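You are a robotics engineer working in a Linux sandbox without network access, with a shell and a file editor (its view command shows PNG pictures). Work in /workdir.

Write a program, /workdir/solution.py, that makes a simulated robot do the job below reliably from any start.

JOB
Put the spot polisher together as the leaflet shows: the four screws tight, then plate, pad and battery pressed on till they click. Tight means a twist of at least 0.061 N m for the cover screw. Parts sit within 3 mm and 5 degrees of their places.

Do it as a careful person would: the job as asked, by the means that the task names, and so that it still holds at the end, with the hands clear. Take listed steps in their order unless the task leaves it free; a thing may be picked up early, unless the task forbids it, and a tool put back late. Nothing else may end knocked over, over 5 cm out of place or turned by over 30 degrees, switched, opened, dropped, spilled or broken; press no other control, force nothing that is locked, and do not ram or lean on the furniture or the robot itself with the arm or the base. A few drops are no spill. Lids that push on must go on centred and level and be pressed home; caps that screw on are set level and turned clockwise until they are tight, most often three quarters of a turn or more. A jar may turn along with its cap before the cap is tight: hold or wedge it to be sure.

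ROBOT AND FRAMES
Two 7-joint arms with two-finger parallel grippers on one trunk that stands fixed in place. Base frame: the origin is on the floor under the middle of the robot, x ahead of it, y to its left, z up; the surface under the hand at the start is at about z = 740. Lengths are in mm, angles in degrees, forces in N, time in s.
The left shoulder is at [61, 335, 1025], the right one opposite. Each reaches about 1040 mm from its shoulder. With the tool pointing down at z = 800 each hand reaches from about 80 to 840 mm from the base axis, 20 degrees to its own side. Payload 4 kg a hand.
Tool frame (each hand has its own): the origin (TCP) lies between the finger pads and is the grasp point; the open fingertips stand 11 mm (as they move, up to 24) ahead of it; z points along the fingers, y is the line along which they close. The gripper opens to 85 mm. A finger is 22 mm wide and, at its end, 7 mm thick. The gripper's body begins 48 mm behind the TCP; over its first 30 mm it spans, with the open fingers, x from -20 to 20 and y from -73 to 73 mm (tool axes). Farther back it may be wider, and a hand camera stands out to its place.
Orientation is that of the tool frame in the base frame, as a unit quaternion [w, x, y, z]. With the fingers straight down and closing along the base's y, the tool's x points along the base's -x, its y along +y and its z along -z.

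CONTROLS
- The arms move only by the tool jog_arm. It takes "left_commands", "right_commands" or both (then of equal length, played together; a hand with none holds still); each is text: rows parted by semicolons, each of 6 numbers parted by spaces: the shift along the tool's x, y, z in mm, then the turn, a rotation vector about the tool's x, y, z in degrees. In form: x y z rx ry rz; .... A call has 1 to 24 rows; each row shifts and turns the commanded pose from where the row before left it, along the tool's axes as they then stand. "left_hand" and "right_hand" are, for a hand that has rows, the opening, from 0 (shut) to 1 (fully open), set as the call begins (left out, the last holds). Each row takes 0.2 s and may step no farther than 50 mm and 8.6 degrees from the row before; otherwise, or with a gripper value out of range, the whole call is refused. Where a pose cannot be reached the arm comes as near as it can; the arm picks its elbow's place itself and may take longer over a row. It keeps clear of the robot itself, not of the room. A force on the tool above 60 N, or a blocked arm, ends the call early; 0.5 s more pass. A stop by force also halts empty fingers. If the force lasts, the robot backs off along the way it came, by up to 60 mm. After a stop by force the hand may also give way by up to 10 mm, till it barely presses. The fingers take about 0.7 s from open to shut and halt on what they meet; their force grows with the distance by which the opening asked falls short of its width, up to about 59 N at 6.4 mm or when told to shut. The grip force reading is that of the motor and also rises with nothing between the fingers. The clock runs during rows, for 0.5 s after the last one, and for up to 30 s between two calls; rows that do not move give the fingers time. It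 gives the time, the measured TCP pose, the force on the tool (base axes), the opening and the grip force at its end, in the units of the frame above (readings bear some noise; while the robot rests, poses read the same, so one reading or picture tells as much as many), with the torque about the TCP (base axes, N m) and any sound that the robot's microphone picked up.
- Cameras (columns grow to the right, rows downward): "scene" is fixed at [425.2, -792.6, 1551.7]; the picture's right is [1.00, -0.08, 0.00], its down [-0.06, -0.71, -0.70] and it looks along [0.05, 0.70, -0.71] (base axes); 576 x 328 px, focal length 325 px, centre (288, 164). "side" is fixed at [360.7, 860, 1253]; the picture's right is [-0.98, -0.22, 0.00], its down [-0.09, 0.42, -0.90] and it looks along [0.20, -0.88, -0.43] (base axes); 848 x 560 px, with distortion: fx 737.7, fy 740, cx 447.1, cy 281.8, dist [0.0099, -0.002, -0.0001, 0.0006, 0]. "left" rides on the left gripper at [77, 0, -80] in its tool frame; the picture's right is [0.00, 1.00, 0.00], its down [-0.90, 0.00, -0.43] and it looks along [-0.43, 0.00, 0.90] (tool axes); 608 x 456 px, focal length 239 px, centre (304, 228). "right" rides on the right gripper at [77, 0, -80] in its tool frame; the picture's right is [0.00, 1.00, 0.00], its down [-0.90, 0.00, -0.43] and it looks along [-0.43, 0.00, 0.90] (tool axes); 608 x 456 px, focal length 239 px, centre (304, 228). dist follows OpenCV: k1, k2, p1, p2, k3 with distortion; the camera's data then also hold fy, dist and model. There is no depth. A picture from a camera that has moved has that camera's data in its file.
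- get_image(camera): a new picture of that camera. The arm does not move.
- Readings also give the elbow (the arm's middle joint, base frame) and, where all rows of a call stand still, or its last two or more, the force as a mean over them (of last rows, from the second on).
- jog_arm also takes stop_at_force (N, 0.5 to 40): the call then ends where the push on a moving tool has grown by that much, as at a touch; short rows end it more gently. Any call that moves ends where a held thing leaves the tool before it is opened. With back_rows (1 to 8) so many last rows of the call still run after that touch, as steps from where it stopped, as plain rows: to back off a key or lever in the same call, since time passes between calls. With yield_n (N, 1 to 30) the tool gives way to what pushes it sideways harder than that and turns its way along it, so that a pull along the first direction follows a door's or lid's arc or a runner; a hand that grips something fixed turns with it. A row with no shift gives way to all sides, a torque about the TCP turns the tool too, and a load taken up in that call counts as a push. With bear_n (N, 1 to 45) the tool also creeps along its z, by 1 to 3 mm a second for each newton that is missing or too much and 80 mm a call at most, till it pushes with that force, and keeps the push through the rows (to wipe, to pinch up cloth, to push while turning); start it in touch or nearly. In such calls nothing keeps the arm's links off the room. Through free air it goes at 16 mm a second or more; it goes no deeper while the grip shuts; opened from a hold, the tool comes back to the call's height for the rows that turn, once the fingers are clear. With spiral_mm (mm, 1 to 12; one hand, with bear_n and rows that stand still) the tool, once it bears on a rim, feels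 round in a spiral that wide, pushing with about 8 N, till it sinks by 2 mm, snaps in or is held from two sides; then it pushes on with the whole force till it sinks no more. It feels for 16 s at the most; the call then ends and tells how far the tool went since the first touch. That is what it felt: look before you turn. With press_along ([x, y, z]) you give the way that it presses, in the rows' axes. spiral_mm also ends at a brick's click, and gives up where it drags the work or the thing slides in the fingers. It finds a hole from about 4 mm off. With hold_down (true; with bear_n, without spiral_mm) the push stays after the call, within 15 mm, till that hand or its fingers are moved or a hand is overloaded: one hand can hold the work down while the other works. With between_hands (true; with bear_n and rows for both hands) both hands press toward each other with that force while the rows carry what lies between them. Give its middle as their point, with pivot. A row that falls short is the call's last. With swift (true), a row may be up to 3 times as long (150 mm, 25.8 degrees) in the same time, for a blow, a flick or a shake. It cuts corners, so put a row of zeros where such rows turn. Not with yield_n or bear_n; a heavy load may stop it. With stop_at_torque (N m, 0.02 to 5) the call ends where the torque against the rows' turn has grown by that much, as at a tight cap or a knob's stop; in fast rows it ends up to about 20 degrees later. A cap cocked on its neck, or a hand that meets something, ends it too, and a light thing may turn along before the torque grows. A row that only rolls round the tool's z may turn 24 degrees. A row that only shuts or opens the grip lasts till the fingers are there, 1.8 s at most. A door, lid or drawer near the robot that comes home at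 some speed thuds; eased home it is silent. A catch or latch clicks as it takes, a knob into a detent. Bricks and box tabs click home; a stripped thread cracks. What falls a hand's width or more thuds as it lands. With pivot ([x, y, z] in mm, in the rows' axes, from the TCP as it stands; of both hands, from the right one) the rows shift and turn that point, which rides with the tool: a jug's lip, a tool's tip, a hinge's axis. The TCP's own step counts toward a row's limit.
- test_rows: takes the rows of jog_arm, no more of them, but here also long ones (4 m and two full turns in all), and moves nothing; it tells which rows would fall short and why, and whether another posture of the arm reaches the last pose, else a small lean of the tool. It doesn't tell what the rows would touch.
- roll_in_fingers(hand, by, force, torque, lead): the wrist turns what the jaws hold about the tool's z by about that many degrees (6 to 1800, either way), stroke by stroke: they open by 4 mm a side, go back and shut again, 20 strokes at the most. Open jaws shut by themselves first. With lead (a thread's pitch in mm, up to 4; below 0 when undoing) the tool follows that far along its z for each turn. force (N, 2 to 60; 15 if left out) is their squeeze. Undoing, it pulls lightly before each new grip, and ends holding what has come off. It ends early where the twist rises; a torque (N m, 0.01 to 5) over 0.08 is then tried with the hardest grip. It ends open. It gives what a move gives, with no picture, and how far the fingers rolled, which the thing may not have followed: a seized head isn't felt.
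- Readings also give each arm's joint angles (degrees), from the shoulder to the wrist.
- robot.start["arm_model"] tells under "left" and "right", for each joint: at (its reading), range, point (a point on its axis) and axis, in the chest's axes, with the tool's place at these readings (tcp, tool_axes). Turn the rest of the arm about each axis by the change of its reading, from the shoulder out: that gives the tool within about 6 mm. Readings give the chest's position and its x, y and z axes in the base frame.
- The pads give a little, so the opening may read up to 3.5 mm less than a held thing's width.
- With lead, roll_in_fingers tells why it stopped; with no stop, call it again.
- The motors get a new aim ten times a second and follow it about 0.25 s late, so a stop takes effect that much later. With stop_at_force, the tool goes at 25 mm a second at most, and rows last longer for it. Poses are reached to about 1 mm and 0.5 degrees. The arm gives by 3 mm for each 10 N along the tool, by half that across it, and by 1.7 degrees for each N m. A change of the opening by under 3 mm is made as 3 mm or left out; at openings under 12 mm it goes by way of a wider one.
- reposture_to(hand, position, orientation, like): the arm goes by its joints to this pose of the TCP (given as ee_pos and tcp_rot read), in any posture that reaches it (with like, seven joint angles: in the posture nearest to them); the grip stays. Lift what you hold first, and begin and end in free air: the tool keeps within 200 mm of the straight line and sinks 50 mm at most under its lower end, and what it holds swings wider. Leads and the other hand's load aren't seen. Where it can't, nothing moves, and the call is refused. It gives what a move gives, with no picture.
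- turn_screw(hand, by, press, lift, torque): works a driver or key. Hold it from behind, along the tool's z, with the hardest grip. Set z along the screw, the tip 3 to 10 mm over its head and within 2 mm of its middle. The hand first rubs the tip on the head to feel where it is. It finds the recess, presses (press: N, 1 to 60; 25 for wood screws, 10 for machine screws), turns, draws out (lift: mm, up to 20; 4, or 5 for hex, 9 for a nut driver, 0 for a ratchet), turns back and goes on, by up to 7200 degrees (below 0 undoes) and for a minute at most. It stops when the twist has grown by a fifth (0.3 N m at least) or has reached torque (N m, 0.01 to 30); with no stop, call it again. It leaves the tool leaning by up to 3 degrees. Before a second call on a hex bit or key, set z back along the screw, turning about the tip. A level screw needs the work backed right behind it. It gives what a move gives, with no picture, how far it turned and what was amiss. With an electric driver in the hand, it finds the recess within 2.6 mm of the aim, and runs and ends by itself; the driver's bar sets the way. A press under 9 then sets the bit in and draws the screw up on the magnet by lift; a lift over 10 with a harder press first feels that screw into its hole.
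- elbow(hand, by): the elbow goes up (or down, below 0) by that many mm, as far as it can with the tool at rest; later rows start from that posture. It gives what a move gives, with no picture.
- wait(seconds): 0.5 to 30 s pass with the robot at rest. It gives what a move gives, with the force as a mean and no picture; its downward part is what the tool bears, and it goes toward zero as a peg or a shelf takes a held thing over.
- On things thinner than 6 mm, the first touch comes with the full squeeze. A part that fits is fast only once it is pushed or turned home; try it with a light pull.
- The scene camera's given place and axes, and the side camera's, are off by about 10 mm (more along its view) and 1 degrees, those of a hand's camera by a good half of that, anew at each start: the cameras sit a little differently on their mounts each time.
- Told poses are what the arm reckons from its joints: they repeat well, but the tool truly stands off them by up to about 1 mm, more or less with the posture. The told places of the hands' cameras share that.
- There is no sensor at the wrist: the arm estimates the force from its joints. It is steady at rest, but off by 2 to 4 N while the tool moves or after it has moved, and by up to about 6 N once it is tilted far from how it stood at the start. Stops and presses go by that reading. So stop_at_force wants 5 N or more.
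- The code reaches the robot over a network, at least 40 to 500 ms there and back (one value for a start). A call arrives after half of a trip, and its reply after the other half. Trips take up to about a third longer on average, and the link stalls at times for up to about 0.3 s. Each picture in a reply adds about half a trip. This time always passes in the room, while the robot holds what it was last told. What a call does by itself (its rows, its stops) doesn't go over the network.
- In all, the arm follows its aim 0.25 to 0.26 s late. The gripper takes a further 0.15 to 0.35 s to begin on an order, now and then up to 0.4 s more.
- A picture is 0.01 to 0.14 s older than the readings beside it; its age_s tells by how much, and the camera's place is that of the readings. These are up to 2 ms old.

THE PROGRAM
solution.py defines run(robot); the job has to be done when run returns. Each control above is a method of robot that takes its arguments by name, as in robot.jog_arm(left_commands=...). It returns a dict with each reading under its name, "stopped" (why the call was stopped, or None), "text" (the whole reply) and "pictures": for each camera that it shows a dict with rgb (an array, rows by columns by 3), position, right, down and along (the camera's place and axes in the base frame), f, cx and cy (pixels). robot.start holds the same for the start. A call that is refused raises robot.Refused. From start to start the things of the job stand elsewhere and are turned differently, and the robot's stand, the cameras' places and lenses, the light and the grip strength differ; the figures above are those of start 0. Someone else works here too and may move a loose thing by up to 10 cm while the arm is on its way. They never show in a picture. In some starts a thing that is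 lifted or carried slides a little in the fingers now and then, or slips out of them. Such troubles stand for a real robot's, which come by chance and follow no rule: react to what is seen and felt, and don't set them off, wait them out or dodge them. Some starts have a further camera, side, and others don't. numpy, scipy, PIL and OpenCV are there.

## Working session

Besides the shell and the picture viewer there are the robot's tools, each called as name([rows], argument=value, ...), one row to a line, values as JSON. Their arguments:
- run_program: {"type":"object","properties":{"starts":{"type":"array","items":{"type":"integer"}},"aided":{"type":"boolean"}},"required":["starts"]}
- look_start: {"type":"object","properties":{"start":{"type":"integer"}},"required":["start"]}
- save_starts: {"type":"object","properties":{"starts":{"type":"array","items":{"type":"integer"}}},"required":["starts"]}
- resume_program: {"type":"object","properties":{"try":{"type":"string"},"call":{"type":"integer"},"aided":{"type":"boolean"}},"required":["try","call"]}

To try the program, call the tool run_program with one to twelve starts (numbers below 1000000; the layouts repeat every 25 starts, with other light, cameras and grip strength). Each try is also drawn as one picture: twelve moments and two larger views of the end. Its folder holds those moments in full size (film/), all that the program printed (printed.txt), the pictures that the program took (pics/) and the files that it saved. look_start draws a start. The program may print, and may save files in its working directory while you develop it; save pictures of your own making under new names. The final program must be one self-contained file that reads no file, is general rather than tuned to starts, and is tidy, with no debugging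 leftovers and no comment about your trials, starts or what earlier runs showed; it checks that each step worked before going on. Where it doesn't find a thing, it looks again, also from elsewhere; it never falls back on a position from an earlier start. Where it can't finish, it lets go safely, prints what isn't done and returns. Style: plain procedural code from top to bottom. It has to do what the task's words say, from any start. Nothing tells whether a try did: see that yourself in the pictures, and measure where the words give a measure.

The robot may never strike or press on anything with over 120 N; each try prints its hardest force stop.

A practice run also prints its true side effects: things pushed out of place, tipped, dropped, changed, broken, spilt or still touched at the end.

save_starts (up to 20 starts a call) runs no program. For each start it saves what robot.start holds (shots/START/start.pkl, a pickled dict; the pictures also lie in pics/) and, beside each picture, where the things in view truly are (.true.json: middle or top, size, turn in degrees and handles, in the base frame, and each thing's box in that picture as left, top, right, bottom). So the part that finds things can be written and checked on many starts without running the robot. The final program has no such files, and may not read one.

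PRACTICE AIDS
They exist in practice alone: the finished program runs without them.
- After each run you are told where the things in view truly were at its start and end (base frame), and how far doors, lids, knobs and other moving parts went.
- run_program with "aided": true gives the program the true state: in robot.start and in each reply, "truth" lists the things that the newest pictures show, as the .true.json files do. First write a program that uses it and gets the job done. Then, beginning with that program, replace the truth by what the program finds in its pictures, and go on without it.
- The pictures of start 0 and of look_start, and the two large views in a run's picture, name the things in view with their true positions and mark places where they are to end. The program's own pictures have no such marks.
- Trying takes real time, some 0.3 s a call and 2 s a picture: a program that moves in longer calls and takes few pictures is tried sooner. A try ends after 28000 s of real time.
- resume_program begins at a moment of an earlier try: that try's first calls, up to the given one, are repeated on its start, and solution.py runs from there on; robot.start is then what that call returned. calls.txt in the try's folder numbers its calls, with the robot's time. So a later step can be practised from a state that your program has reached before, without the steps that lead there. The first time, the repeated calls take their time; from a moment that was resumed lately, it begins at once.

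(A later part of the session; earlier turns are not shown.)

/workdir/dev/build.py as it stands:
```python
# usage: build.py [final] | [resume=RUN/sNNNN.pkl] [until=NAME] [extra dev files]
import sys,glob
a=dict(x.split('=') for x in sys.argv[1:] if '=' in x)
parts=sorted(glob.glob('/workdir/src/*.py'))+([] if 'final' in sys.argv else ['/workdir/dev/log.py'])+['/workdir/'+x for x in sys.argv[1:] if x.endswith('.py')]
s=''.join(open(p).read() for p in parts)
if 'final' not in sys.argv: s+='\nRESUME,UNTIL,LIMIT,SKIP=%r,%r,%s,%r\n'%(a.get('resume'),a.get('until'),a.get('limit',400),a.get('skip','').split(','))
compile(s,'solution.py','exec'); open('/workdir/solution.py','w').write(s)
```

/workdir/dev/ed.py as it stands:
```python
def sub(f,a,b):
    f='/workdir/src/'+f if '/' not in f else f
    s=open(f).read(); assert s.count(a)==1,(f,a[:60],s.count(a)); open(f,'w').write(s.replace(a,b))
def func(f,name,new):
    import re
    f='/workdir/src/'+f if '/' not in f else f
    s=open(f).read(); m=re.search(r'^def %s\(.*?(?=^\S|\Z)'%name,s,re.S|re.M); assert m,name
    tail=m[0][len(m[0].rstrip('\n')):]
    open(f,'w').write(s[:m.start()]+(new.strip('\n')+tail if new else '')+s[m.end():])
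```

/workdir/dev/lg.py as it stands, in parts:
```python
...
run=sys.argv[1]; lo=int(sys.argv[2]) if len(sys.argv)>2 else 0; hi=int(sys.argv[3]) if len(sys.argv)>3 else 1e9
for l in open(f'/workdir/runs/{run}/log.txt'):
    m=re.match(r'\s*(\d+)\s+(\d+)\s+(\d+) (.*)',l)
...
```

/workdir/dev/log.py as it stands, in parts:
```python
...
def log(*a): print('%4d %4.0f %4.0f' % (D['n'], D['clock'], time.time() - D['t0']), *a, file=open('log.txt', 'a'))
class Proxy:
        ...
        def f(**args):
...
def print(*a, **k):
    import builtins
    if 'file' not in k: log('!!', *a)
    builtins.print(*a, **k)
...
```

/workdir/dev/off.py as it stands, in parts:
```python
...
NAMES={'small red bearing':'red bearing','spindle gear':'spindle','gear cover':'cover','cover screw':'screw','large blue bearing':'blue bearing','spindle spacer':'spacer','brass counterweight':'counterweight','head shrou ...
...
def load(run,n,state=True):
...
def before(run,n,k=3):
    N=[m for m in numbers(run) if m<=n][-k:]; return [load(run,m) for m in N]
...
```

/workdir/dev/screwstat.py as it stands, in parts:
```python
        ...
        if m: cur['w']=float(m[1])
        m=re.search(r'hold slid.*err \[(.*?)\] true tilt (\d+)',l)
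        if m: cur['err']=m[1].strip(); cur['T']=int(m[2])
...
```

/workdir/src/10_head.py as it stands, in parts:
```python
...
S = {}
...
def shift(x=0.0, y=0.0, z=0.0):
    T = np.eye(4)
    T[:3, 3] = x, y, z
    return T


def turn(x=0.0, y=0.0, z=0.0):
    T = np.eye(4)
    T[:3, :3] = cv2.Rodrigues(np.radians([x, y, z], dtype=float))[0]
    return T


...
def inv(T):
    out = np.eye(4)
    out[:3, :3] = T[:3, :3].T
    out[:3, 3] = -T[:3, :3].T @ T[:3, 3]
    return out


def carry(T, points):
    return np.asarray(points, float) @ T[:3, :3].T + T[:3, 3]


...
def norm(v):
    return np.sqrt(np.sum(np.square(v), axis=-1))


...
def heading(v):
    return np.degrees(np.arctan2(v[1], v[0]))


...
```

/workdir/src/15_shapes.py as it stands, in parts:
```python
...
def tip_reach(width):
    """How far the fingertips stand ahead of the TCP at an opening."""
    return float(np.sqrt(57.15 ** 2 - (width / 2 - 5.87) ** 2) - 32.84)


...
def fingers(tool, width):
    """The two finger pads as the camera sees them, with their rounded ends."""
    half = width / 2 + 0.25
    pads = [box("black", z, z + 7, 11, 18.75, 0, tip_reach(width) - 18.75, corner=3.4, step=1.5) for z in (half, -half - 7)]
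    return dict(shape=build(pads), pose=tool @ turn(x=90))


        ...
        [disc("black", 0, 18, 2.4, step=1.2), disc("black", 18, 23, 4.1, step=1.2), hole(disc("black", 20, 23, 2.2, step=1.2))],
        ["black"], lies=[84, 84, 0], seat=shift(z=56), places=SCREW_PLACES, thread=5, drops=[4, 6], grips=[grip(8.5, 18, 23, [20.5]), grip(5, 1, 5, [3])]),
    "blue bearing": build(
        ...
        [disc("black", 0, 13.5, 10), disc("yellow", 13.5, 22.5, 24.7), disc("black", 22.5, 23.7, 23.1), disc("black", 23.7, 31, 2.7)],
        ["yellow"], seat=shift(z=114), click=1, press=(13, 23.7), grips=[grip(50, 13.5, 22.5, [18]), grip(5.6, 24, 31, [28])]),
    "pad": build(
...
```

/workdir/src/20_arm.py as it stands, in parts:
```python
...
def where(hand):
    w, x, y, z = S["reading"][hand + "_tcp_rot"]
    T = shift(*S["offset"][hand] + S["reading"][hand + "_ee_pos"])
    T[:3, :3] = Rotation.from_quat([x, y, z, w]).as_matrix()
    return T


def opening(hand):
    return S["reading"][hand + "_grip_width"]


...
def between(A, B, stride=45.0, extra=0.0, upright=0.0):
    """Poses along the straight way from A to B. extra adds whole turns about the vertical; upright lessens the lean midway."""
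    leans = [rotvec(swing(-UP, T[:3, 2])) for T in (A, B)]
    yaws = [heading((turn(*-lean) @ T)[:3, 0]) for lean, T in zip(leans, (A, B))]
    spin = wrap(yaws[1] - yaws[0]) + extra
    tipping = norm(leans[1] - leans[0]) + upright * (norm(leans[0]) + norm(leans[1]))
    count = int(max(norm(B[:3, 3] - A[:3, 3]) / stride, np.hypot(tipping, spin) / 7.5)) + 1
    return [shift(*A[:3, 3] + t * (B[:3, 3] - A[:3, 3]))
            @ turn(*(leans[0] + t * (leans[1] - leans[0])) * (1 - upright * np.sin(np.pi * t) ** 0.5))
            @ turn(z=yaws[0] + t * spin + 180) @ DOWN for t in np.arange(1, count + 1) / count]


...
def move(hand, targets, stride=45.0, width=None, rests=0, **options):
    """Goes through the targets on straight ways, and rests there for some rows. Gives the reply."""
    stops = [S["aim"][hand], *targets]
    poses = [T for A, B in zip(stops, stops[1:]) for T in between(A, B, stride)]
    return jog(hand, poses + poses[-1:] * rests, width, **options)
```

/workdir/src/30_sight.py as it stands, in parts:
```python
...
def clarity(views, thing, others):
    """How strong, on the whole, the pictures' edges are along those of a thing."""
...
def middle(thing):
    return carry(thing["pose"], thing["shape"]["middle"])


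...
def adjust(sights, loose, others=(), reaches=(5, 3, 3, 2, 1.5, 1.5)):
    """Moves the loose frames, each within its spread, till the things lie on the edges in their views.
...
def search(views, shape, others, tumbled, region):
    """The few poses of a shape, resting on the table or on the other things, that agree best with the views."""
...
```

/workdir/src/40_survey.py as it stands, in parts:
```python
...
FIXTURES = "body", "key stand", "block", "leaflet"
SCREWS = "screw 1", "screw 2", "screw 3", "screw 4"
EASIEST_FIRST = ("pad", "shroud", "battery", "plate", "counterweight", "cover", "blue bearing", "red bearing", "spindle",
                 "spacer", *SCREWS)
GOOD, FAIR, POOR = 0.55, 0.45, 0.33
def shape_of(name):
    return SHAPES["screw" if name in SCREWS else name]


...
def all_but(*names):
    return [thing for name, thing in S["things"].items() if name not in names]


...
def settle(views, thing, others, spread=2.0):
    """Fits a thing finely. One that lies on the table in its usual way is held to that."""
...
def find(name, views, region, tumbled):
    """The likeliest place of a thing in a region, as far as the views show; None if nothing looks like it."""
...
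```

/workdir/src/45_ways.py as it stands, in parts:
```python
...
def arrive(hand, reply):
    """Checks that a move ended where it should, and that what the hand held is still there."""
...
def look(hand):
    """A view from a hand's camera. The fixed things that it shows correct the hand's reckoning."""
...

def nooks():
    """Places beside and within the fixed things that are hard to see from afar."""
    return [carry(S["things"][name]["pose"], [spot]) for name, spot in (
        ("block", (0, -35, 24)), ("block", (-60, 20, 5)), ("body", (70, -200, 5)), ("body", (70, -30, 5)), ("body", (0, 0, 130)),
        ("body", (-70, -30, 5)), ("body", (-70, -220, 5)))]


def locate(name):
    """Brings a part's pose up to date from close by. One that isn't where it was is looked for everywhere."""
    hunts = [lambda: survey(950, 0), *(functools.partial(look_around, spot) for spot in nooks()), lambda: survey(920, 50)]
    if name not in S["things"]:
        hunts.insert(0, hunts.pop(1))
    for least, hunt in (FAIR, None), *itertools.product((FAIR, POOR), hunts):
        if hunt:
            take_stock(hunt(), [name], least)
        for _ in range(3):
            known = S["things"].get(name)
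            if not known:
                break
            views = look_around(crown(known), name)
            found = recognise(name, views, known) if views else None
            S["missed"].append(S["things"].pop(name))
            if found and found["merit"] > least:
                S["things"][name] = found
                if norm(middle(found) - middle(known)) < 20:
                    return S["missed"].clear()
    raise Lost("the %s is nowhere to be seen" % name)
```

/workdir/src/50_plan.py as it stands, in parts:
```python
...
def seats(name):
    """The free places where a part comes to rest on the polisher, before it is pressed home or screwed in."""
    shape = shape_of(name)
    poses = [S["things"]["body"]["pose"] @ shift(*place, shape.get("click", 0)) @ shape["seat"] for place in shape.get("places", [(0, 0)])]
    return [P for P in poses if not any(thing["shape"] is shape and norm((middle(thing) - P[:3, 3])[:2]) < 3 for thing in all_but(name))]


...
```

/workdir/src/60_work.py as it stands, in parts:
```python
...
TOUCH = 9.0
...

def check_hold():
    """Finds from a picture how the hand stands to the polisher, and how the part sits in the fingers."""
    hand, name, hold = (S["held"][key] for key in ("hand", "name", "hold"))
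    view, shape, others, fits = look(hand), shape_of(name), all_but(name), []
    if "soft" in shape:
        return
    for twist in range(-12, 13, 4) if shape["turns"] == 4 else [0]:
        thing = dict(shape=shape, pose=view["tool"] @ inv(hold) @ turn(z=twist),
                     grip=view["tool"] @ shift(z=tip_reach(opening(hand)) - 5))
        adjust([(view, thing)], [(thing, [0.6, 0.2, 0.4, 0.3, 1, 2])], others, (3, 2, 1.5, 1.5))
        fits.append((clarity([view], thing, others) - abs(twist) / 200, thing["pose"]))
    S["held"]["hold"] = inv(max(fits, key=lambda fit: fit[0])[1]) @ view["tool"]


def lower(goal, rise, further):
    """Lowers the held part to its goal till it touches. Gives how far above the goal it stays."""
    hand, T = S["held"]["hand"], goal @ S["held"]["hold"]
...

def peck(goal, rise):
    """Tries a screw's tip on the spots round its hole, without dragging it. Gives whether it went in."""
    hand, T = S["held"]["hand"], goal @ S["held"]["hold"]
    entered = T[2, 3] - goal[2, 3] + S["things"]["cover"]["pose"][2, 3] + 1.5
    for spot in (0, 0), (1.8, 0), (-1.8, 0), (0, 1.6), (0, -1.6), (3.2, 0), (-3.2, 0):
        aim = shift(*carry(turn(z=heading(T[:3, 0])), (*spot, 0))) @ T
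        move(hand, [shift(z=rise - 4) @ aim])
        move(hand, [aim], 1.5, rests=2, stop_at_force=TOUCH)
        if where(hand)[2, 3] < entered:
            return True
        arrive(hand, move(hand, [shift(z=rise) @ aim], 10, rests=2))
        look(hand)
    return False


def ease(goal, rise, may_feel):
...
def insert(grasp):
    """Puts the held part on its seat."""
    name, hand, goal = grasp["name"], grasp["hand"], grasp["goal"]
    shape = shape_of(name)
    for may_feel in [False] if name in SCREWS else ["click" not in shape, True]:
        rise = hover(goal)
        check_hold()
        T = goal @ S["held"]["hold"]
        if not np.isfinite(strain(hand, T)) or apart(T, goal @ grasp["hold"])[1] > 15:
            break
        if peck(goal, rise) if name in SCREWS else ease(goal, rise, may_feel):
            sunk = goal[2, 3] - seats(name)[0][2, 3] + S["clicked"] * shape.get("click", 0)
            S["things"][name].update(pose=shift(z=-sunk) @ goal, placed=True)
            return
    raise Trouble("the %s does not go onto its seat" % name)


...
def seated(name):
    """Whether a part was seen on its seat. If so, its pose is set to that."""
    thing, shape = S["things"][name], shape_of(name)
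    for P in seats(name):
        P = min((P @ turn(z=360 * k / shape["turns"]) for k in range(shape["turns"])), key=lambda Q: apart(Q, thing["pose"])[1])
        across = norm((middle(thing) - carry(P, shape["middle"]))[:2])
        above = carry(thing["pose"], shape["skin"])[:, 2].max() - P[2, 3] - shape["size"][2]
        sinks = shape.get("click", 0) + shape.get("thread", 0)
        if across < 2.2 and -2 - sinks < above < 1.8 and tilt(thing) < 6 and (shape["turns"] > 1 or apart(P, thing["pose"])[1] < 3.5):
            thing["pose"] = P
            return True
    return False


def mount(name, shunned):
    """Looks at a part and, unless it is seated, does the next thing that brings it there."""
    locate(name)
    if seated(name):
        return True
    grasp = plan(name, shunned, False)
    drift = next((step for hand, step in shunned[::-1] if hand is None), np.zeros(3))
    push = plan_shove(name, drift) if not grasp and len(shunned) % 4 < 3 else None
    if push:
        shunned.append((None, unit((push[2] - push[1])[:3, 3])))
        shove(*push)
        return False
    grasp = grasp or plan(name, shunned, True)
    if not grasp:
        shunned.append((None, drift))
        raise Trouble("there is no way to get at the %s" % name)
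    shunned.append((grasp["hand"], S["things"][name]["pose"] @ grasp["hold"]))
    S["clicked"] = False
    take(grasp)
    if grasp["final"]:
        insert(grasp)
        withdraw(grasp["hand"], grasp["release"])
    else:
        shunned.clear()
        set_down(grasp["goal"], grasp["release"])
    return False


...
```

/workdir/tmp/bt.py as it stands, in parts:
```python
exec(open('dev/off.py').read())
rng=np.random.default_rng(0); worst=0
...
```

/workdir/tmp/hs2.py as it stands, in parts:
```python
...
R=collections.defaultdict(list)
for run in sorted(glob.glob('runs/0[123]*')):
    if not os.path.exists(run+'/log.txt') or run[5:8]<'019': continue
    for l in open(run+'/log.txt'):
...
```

```bash
cd /workdir; cat > tmp/hv.py <<'EOF'
exec(open('dev/off.py').read())
import re,collections
out=[]
runs=[r for r in sorted(glob.glob('runs/0[123]*')) if os.path.exists(r+'/log.txt') and r[5:8]>='021' and r[5:8] not in ('028','031','032','033')]
for run in runs[int(sys.argv[1])::2]:
    for l in open(run+'/log.txt'):
        m=re.search(r'hold slid.*err',l)
        if not m: continue
        try: v=load(run[5:],int(l.split()[0]))
        except Exception as e: continue
        h=S['held']; name=h['name']; shape=shape_of(name)
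        if 'soft' in shape or name=='cover': continue
        others=all_but(name); hand=h['hand']; P=v['tool']@inv(h['hold']); fits=[]
        for d in [(0,0,0),(0,0,3),(2.5,0,0),(-2.5,0,0),(2.5,0,3),(-2.5,0,3),(0,0,-3)]:
            thing=dict(shape=shape,pose=v['tool']@shift(*d)@inv(h['hold']),grip=v['tool']@shift(z=tip_reach(opening(hand))-5))
            adjust([(v,thing)],[(thing,[0.6,0.2,0.4,0.3,1,2])],others,(3,2,1.5,1.5))
            p=carry(thing['pose'],shape['skin']); c=(p.min(0)+p.max(0))/2
            T=[t for t in v['truth'] if NAMES.get(t['name'])==re.sub(r' \d','',name)]
            t=min(T,key=lambda t:norm(np.array(t['centre'])-c))
            fits.append((clarity([v],thing,others),c-t['centre'],(thing['pose']-P)[:3,3]))
        out.append((run[5:],int(l.split()[0]),re.sub(r' \d','',name),fits))
pickle.dump(out,open('tmp/hv%s.pkl'%sys.argv[1],'wb'))
EOF
(OMP_NUM_THREADS=1 python3 tmp/hv.py 0 & OMP_NUM_THREADS=1 python3 tmp/hv.py 1; wait); cat > tmp/hv2.py <<'EOF'
import pickle,numpy as np,collections
np.set_printoptions(precision=1,suppress=True)
O=pickle.load(open('tmp/hv0.pkl','rb'))+pickle.load(open('tmp/hv1.pkl','rb'))
med={k:np.median([o[3][0][1] for o in O if o[2]==k],0) for k in {o[2] for o in O}}
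print(len(O))
for run,n,name,fits in sorted(O,key=lambda o:o[2]):
    k=int(np.argmax([f[0] for f in fits])); e0=fits[0][1]-med[name]; e=fits[k][1]-med[name]; g=fits[k][0]-fits[0][0]
    if np.linalg.norm(e0)>2.3 or g>0.04: print(run,n,name,'k',k,'clar %.2f +%.2f'%(fits[0][0],g),e0,'->',e)
EOF
python3 tmp/hv2.py
```

```text
311
024_start12 851 battery k 1 clar 0.18 +0.45 [-0.2 -0.6  3.3] -> [ 0.8 -0.6 -0.1]
024_start12 855 battery k 1 clar 0.18 +0.46 [-0.9 -0.4  3.5] -> [-0.1 -0.5  0.1]
036_start126 473 battery k 2 clar 0.54 +0.08 [ 1.  -1.3 -0.9] -> [ 1.2 -1.4  0.2]
036_start136 564 battery k 2 clar 0.35 +0.13 [ 0.3 -0.9 -1.4] -> [ 0.1  0.5 -0.2]
036_start141 618 battery k 2 clar 0.31 +0.22 [-0.4  1.4 -0.1] -> [-0.5 -0.5  1.2]
024_start12 663 blue bearing k 1 clar 0.63 +0.04 [ 0.4 -0.7  2.7] -> [-0.6  0.  -0.1]
027_start101 273 blue bearing k 5 clar 0.67 +0.04 [-1.  -0.   0.4] -> [-2.8  1.1 -2.7]
030_start119 374 blue bearing k 1 clar 0.45 +0.05 [-0.7  0.7  0.2] -> [-1.1  1.  -2.6]
021_start5 289 blue bearing k 5 clar 0.53 +0.05 [ 0.4  0.2 -0.1] -> [-1.5 -0.9 -3.1]
021_start9 369 blue bearing k 3 clar 0.51 +0.13 [ 1.9  0.6 -1.1] -> [ 0.2  0.5 -1.5]
036_start136 329 counterweight k 5 clar 0.55 +0.10 [0.5 0.1 1.3] -> [-1.4 -0.4 -1.7]
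024_start12 770 plate k 6 clar 0.57 +0.04 [ 0.3 -0.6 -1.3] -> [ 0.8 -0.   0.9]
030_start117 455 plate k 6 clar 0.50 +0.14 [-0.   0.5 -0.5] -> [0.2 0.6 2.2]
036_start136 453 plate k 2 clar 0.23 +0.39 [ 0.3 -0.6  1.4] -> [2.2 0.4 1.6]
036_start136 457 plate k 2 clar 0.23 +0.39 [-0.1 -0.5  1.4] -> [1.7 0.5 1.6]
036_start141 476 plate k 4 clar 0.30 +0.28 [-2.   1.9  3.5] -> [ 0.  -0.2  1.5]
036_start141 480 plate k 4 clar 0.29 +0.27 [-1.6  1.7  3.9] -> [ 0.4 -0.5  1.8]
024_start12 66 red bearing k 5 clar 0.62 +0.05 [ 0.3 -0.3  0.1] -> [-1.9  0.3 -2.8]
027_start103 46 red bearing k 5 clar 0.65 +0.05 [-0.6 -0.7 -0.6] -> [-1.8 -2.1 -3.9]
030_start119 44 red bearing k 5 clar 0.51 +0.08 [-0.3  0.3  0.5] -> [-1.9  2.1 -2.4]
030_start123 45 red bearing k 5 clar 0.56 +0.04 [ 0.6  0.3 -0.5] -> [-1.8  1.7 -3.3]
029_start106 46 red bearing k 1 clar 0.46 +0.09 [ 0.6 -0.5  0.2] -> [ 1.2 -0.7 -2.5]
021_start7 204 screw k 5 clar 0.66 +0.05 [-0.6 -0.  -0.2] -> [-0.6  3.6 -1.6]
021_start7 256 screw k 5 clar 0.66 +0.05 [-0.2  1.4 -0.1] -> [-0.2  4.9 -1.6]
024_start12 174 screw k 5 clar 0.63 +0.05 [ 0.3 -0.6  0.5] -> [ 0.1  2.9 -1. ]
024_start21 174 screw k 2 clar 0.35 +0.24 [-1.9  0.5  1.4] -> [-0.2 -0.4  3. ]
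027_start103 189 screw k 1 clar 0.52 +0.08 [-0.4  0.9  0.5] -> [ 0.4  0.5 -2.3]
027_start113 146 screw k 3 clar 0.38 +0.09 [-1.9  0.3 -1.4] -> [-3.8  0.4 -3.1]
029_start113 147 screw k 3 clar 0.39 +0.08 [-0.6 -0.1 -0.1] -> [-2.5 -0.5 -1.7]
030_start113 321 screw k 3 clar 0.41 +0.10 [-0.6  0.2  0.1] -> [-2.5 -0.3 -1.6]
030_start117 196 screw k 5 clar 0.64 +0.05 [-0.1 -0.8 -0. ] -> [ 0.   2.7 -1.5]
030_start117 275 screw k 5 clar 0.71 +0.06 [0.7 0.7 0.2] -> [ 0.5 -2.9 -1.1]
034_start123 125 screw k 3 clar 0.12 +0.13 [-0.8  0.6 -1.9] -> [-3.   0.7 -3.6]
034_start123 175 screw k 4 clar 0.13 +0.04 [-0.1  1.1 -0.3] -> [ 0.   1.4 -4.8]
021_start5 169 screw k 1 clar 0.46 +0.05 [ 0.2 -0.2 -0.2] -> [ 0.9 -0.8 -3. ]
021_start5 197 screw k 1 clar 0.43 +0.12 [0.  1.2 2. ] -> [-0.9  2.7 -0.3]
021_start9 140 screw k 5 clar 0.38 +0.05 [ 0.9 -0.6 -0.4] -> [ 1.  -0.3 -4.2]
021_start9 187 screw k 5 clar 0.65 +0.05 [ 0.6  0.5 -0.5] -> [ 2.5  3.9 -1.1]
021_start9 256 screw k 3 clar 0.32 +0.08 [ 0.4  0.2 -1.3] -> [-2.1  0.2 -3.1]
024_start22 363 screw k 5 clar 0.51 +0.04 [ 0.9 -1.5  0.5] -> [ 0.6  2.1 -0.9]
026_start21 334 screw k 2 clar 0.16 +0.07 [1.1 0.1 0.2] -> [ 2.2  2.1 -1.1]
027_start106 173 screw k 1 clar 0.49 +0.02 [-0.7  0.3  3. ] -> [ 0.6 -0.5  0.6]
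027_start106 318 screw k 5 clar 0.69 +0.04 [ 0.4 -0.8 -1.2] -> [ 0.5 -4.4 -2.6]
027_start115 174 screw k 5 clar 0.56 +0.04 [ 0.8  1.1 -0.8] -> [ 2.7  4.5 -0.9]
027_start115 353 screw k 5 clar 0.56 +0.04 [ 0.2  1.  -2.1] -> [ 0.3 -2.6 -3.6]
029_start106 146 screw k 5 clar 0.68 +0.03 [ 0.3 -0.5 -2.7] -> [ 0.2  3.1 -4.1]
029_start115 332 screw k 5 clar 0.53 +0.04 [-1.2 -0.2 -0.1] -> [-2.8 -3.2 -1.7]
029_start115 379 screw k 5 clar 0.54 +0.08 [-0.7  1.2 -0.2] -> [-0.6 -2.4 -1.6]
030_start118 276 screw k 5 clar 0.62 +0.07 [-0.4 -1.   0.6] -> [-0.5  2.5 -0.9]
030_start118 327 screw k 5 clar 0.64 +0.07 [-0.4 -0.9 -0. ] -> [-0.6  2.6 -1.6]
030_start121 206 screw k 5 clar 0.58 +0.07 [ 0.1 -0.7  0.6] -> [-0.1  2.9 -0.7]
030_start124 366 screw k 2 clar 0.41 +0.24 [0.1 0.9 0.4] -> [-1.  -0.2  1.9]
030_start124 427 screw k 5 clar 0.68 +0.05 [ 0.2 -0.1  0.1] -> [ 0.2  3.4 -1.4]
030_start124 475 screw k 1 clar 0.62 +0.05 [ 0.5  0.6 -0.3] -> [-0.8 -1.4 -1.7]
024_start14 757 shroud k 1 clar 0.55 +0.07 [-0.7  0.1  1.4] -> [ 0.2 -0.2 -0.6]
030_start121 344 spacer k 4 clar 0.43 +0.08 [0.2 0.9 0.4] -> [ 2.1  2.8 -2. ]
021_start7 75 spindle k 4 clar 0.36 +0.13 [-1.1 -0.   0.6] -> [ 3.2 -0.2 -1.3]
027_start108 74 spindle k 2 clar 0.50 +0.15 [-0.3  1.1  0.3] -> [ 0.4 -2.   1.5]
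029_start113 74 spindle k 2 clar 0.36 +0.10 [-0.1  0.5 -0.2] -> [2.5 2.8 0.5]
036_start126 103 spindle k 0 clar 0.50 +0.00 [-1.1 -1.8 -0.9] -> [-1.1 -1.8 -0.9]
029_start115 72 spindle k 1 clar 0.31 +0.03 [-1.  -0.4  3.2] -> [-1.7 -0.2  0.1]
029_start115 77 spindle k 1 clar 0.28 +0.07 [-1.2 -0.6  3.1] -> [-1.5 -0.6  0. ]
030_start116 75 spindle k 4 clar 0.43 +0.12 [ 0.2 -0.1 -0.8] -> [ 1.7 -3.5 -2.6]
```

```bash
cd /workdir; python3 - <<'EOF'
import sys; sys.path.insert(0,'dev')
from ed import *
sub('20_arm.py','np.hypot(tipping, spin) / 7.5)) + 1','(tipping + abs(spin)) / 8.3)) + 1')
func('60_work.py','check_hold','''
def check_hold():
    """Finds from a picture how the hand stands to the polisher, and how the part sits in the fingers."""
    hand, name, hold = (S["held"][key] for key in ("hand", "name", "hold"))
    view, shape, others, fits = look(hand), shape_of(name), all_but(name), []
    if "soft" in shape:
        return
    starts = [(abs(twist) / 200, inv(hold) @ turn(z=twist)) for twist in (range(-12, 13, 4) if shape["turns"] == 4 else [0])]
    if name not in SCREWS:
        starts += [(0.2, shift(x, 0, z) @ inv(hold)) for x in (-2.5, 0, 2.5) for z in (0, 3)]
    for doubt, pose in starts:
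        thing = dict(shape=shape, pose=view["tool"] @ pose, grip=view["tool"] @ shift(z=tip_reach(opening(hand)) - 5))
        adjust([(view, thing)], [(thing, [0.6, 0.2, 0.4, 0.3, 1, 2])], others, (3, 2, 1.5, 1.5))
        fits.append((clarity([view], thing, others) - doubt, thing["pose"]))
    S["held"]["hold"] = inv(max(fits, key=lambda fit: fit[0])[1]) @ view["tool"]
''')
func('60_work.py','peck','''
def peck(goal, rise):
    """Tries a part on the spots round its seat, without dragging it. Gives whether it went in."""
    hand, name, T = S["held"]["hand"], S["held"]["name"], goal @ S["held"]["hold"]
    entered = T[2, 3] - goal[2, 3] + seats(name)[0][2, 3] + shape_of(name)["entry"]
    for spot in (0, 0), (1.8, 0), (-1.8, 0), (0, 1.6), (0, -1.6), (3.2, 0), (-3.2, 0):
        aim = shift(*carry(turn(z=heading(T[:3, 0])), (*spot, 0))) @ T
        move(hand, [shift(z=rise - 4) @ aim])
        move(hand, [aim], 1.5, rests=2, stop_at_force=TOUCH)
        if where(hand)[2, 3] < entered:
            return True
        arrive(hand, move(hand, [shift(z=rise) @ aim], 10, rests=2))
        look(hand)
    return False
''')
sub('60_work.py','for may_feel in [False] if name in SCREWS else','for may_feel in [False] if "entry" in shape else')
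sub('60_work.py','if peck(goal, rise) if name in SCREWS else','if peck(goal, rise) if "entry" in shape else')
sub('15_shapes.py','thread=5, drops=[4, 6],','thread=5, drops=[4, 6], entry=8.5,')
sub('15_shapes.py','seat=shift(z=114), click=1,','seat=shift(z=114), entry=5, click=1,')
sub('60_work.py','''            thing["pose"] = P
            return True''','''            thing.update(pose=P, placed=True)
            return True''')
sub('45_ways.py','''    """Brings a part's pose up to date from close by. One that isn't where it was is looked for everywhere."""''','''    """Brings a part's pose up to date from close by, and gives the views. One that has gone is looked for everywhere."""''')
sub('45_ways.py','''                    return S["missed"].clear()
''','''                    S["missed"].clear()
                    return views
''')
sub('45_ways.py','''def nooks():''','''def notice_newcomers(name, views):
    """Follows the loose things that have been moved up to a part since they were last seen."""
    place = middle(S["things"][name])
    for other in EASIEST_FIRST:
        known = S["things"].get(other)
        if known and other != name and not known.get("placed") and norm(middle(known) - place) < 200:
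            own = settle(views, dict(known), all_but(other))["merit"]
            found = find(other, views, (place[:2], np.full(2, 85.0)), False) if own < FAIR else None
            if found and found["merit"] > max(GOOD, own + 0.2):
                S["things"][other] = found


def nooks():''')
sub('60_work.py','''    locate(name)
    if seated(name):
        return True
''','''    views = locate(name)
    if seated(name):
        return True
    notice_newcomers(name, views)
''')
EOF
cat > tmp/nn.py <<'EOF'
exec(open('dev/off.py').read())
import re
for run in sys.argv[1:]:
    L=open(f'runs/{run}/log.txt').read().split('\n'); done=set(); tt=[]
    for a,b in zip(L,L[1:]):
        m=re.search(r'seen (.*?) (\d) views',a)
        if m and 'SEATED' in b: done.add(m[1])
        if m and 'plan' in b:
            n=int(a.split()[0]); V=before(run,n,int(m[2])); name=m[1]
            for k in done:
                if k in S['things']: S['things'][k]['placed']=True
            T={t['name']+str(t['centre']):t for v in V for t in v['truth']}
            old={k:middle(t) for k,t in S['things'].items()}
            t=time.time(); notice_newcomers(name,V); tt.append(time.time()-t)
            def err(k,c): return min([norm(np.array(t['centre'])-c) for t in T.values() if NAMES.get(t['name'])==re.sub(r' \d','',k)],default=-1)
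            for k,x in S['things'].items():
                if norm(middle(x)-old[k])>0.01: print(run,n,name,'|',k,old[k].round(),'->',middle(x).round(),'merit %.2f err %.0f -> %.0f'%(x['merit'],err(k,old[k]),err(k,middle(x))))
                elif k in EASIEST_FIRST and k!=name and k not in done and err(k,old[k])>9 and any(NAMES.get(t['name'])==k and norm((t['centre']-old[name])[:2])<85 for t in T.values()): print(run,n,name,'| MISSED',k,err(k,old[k]))
    print(run,len(tt),'mean %.1f s'%np.mean(tt),flush=True)
EOF
(OMP_NUM_THREADS=1 timeout 560 python3 tmp/nn.py 036_start141 030_start116 030_start117 030_start118 027_start101 027_start103 > tmp/n1.txt 2>&1 & OMP_NUM_THREADS=1 timeout 560 python3 tmp/nn.py 030_start119 030_start121 030_start124 036_start131 027_start108 027_start110 > tmp/n2.txt 2>&1; wait); cat tmp/n1.txt tmp/n2.txt
```

```text
036_start141 367 plate | pad [533.  19. 751.] -> [477.  53. 751.] merit 0.75 err 66 -> 0
036_start141 382 plate | pad [533.  19. 751.] -> [480.  55. 751.] merit 0.75 err 65 -> 1
036_start141 396 plate | pad [533.  19. 751.] -> [480.  55. 751.] merit 0.77 err 65 -> 0
036_start141 410 plate | pad [533.  19. 751.] -> [479.  56. 751.] merit 0.75 err 65 -> 1
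036_start141 425 plate | pad [533.  19. 751.] -> [480.  55. 751.] merit 0.74 err 65 -> 0
036_start141 439 plate | pad [533.  19. 751.] -> [482.  57. 751.] merit 0.79 err 64 -> 0
036_start141 454 plate | pad [533.  19. 751.] -> [482.  57. 751.] merit 0.76 err 64 -> 0
036_start141 468 plate | pad [533.  19. 751.] -> [482.  57. 751.] merit 0.73 err 64 -> 0
036_start141 496 plate | screw 1 [ 553. -346.  744.] -> [ 463. -119.  744.] merit 0.62 err 1 -> 1
036_start141 18 mean 0.7 s
030_start116 16 mean 0.4 s
030_start117 19 mean 0.4 s
030_start118 21 mean 0.4 s
027_start101 16 mean 0.2 s
027_start103 37 red bearing | shroud [474. 219. 762.] -> [411. 184. 761.] merit 0.67 err 72 -> 1
027_start103 427 spacer | shroud [474. 219. 762.] -> [417. 178. 762.] merit 0.62 err 70 -> 1
027_start103 23 mean 0.4 s
030_start119 22 mean 0.3 s
030_start121 175 screw 3 | screw 4 [ 553. -258.  744.] -> [ 554. -258.  744.] merit 0.64 err 1 -> 1
030_start121 19 mean 0.4 s
030_start124 24 mean 0.3 s
036_start131 354 blue bearing | screw 2 [ 532. -308.  744.] -> [ 525. -331.  744.] merit 0.70 err 23 -> 2
036_start131 10 mean 0.6 s
027_start108 16 mean 0.3 s
027_start110 18 mean 0.3 s
```

```bash
cd /workdir; python3 - <<'EOF'
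import sys; sys.path.insert(0,'dev')
from ed import *
func('45_ways.py','notice_newcomers','''
def notice_newcomers(name, views):
    """Follows the loose things that have been moved up to a part since they were last seen."""
    place = middle(S["things"][name])
    near = {other: norm(middle(thing) - place) for other, thing in S["things"].items()
            if other not in (name, *FIXTURES) and not thing.get("placed")}
    for other in sorted((other for other in near if near[other] < 200), key=near.get):
        own = settle(views, dict(S["things"][other]), all_but(other))["merit"]
        found = find(other, views, (place[:2], np.full(2, 85.0)), False) if own < FAIR else None
        if found and found["merit"] > max(GOOD, own + 0.2):
            S["things"][other] = found
''')
EOF
ls tmp/*.png pics | head -40; ls runs | head -12
```

```text
tmp/a.png
tmp/b.png
tmp/c.png
tmp/leaf.png
tmp/m0.png
tmp/m1.png
tmp/m2.png
tmp/m3.png
tmp/m4.png
tmp/m5.png

pics:
002_start1
004_start0
005_start0
006_start0
006_start15
006_start5
006_start6
007_start25
008_start0
008_start1
008_start14
008_start17
```

View /workdir/tmp/leaf.png

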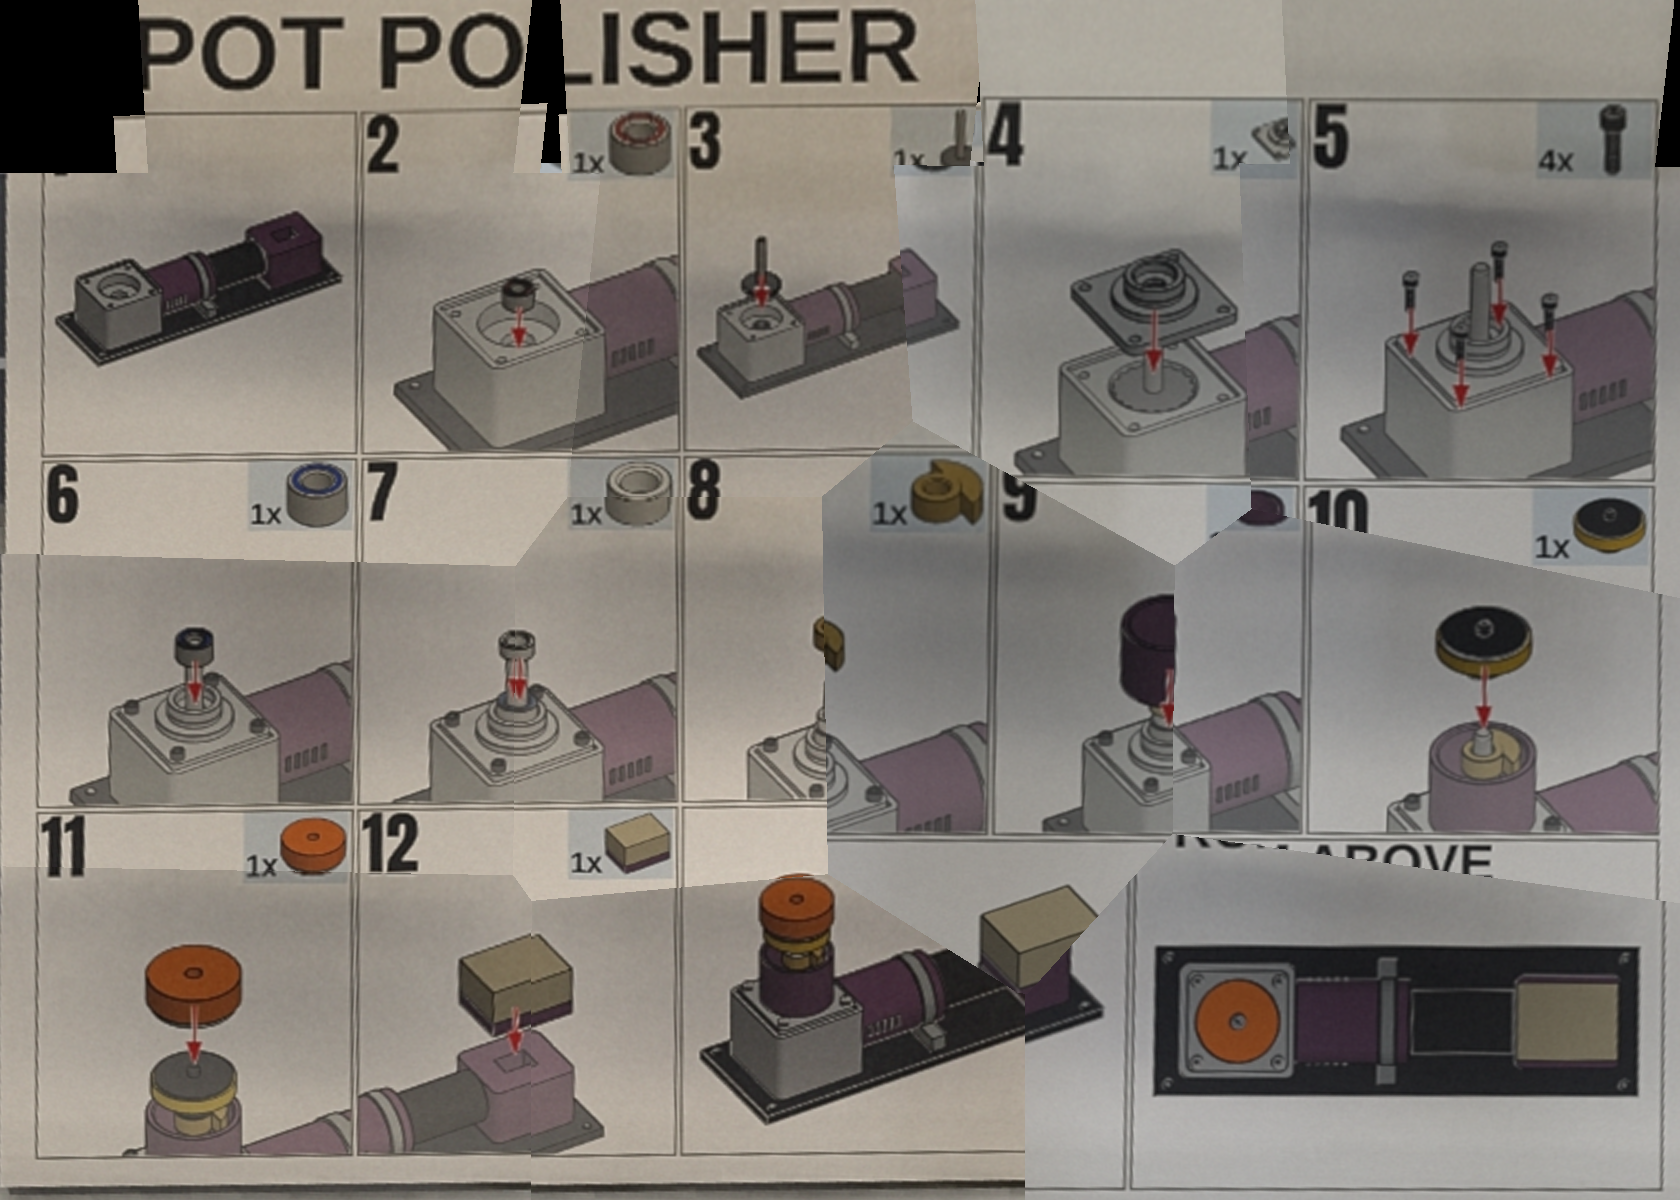

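```bash
cd /workdir; python3 dev/build.py final; awk 'length>130{print FILENAME": "FNR": "length}' src/*.py; python3 -m pyflakes solution.py 2>&1 | head; python3 - <<'EOF'
import re
s=open('/workdir/solution.py').read()
for n in re.findall(r'^def (\w+)',s,re.M)+re.findall(r'^([A-Z_]+) =',s,re.M):
    if len(re.findall(r'\b'+n+r'\b',s))<2: print('unused',n)
print(len(s.split('\n')))
EOF
```

```text
src/15_shapes.py: 99: 146
src/15_shapes.py: 198: 132
src/15_shapes.py: 212: 142
src/15_shapes.py: 216: 166
src/15_shapes.py: 224: 145
src/15_shapes.py: 231: 134
src/15_shapes.py: 232: 136
src/15_shapes.py: 238: 135
src/30_sight.py: 14: 133
src/30_sight.py: 226: 133
src/30_sight.py: 272: 138
src/30_sight.py: 326: 131
src/40_survey.py: 85: 132
src/40_survey.py: 87: 134
src/40_survey.py: 98: 139
src/45_ways.py: 97: 133
src/50_plan.py: 13: 139
src/50_plan.py: 14: 137
src/50_plan.py: 182: 137
src/60_work.py: 208: 134
src/60_work.py: 327: 134
src/60_work.py: 391: 132
python3.13: No module named pyflakes
unused run
1756
```

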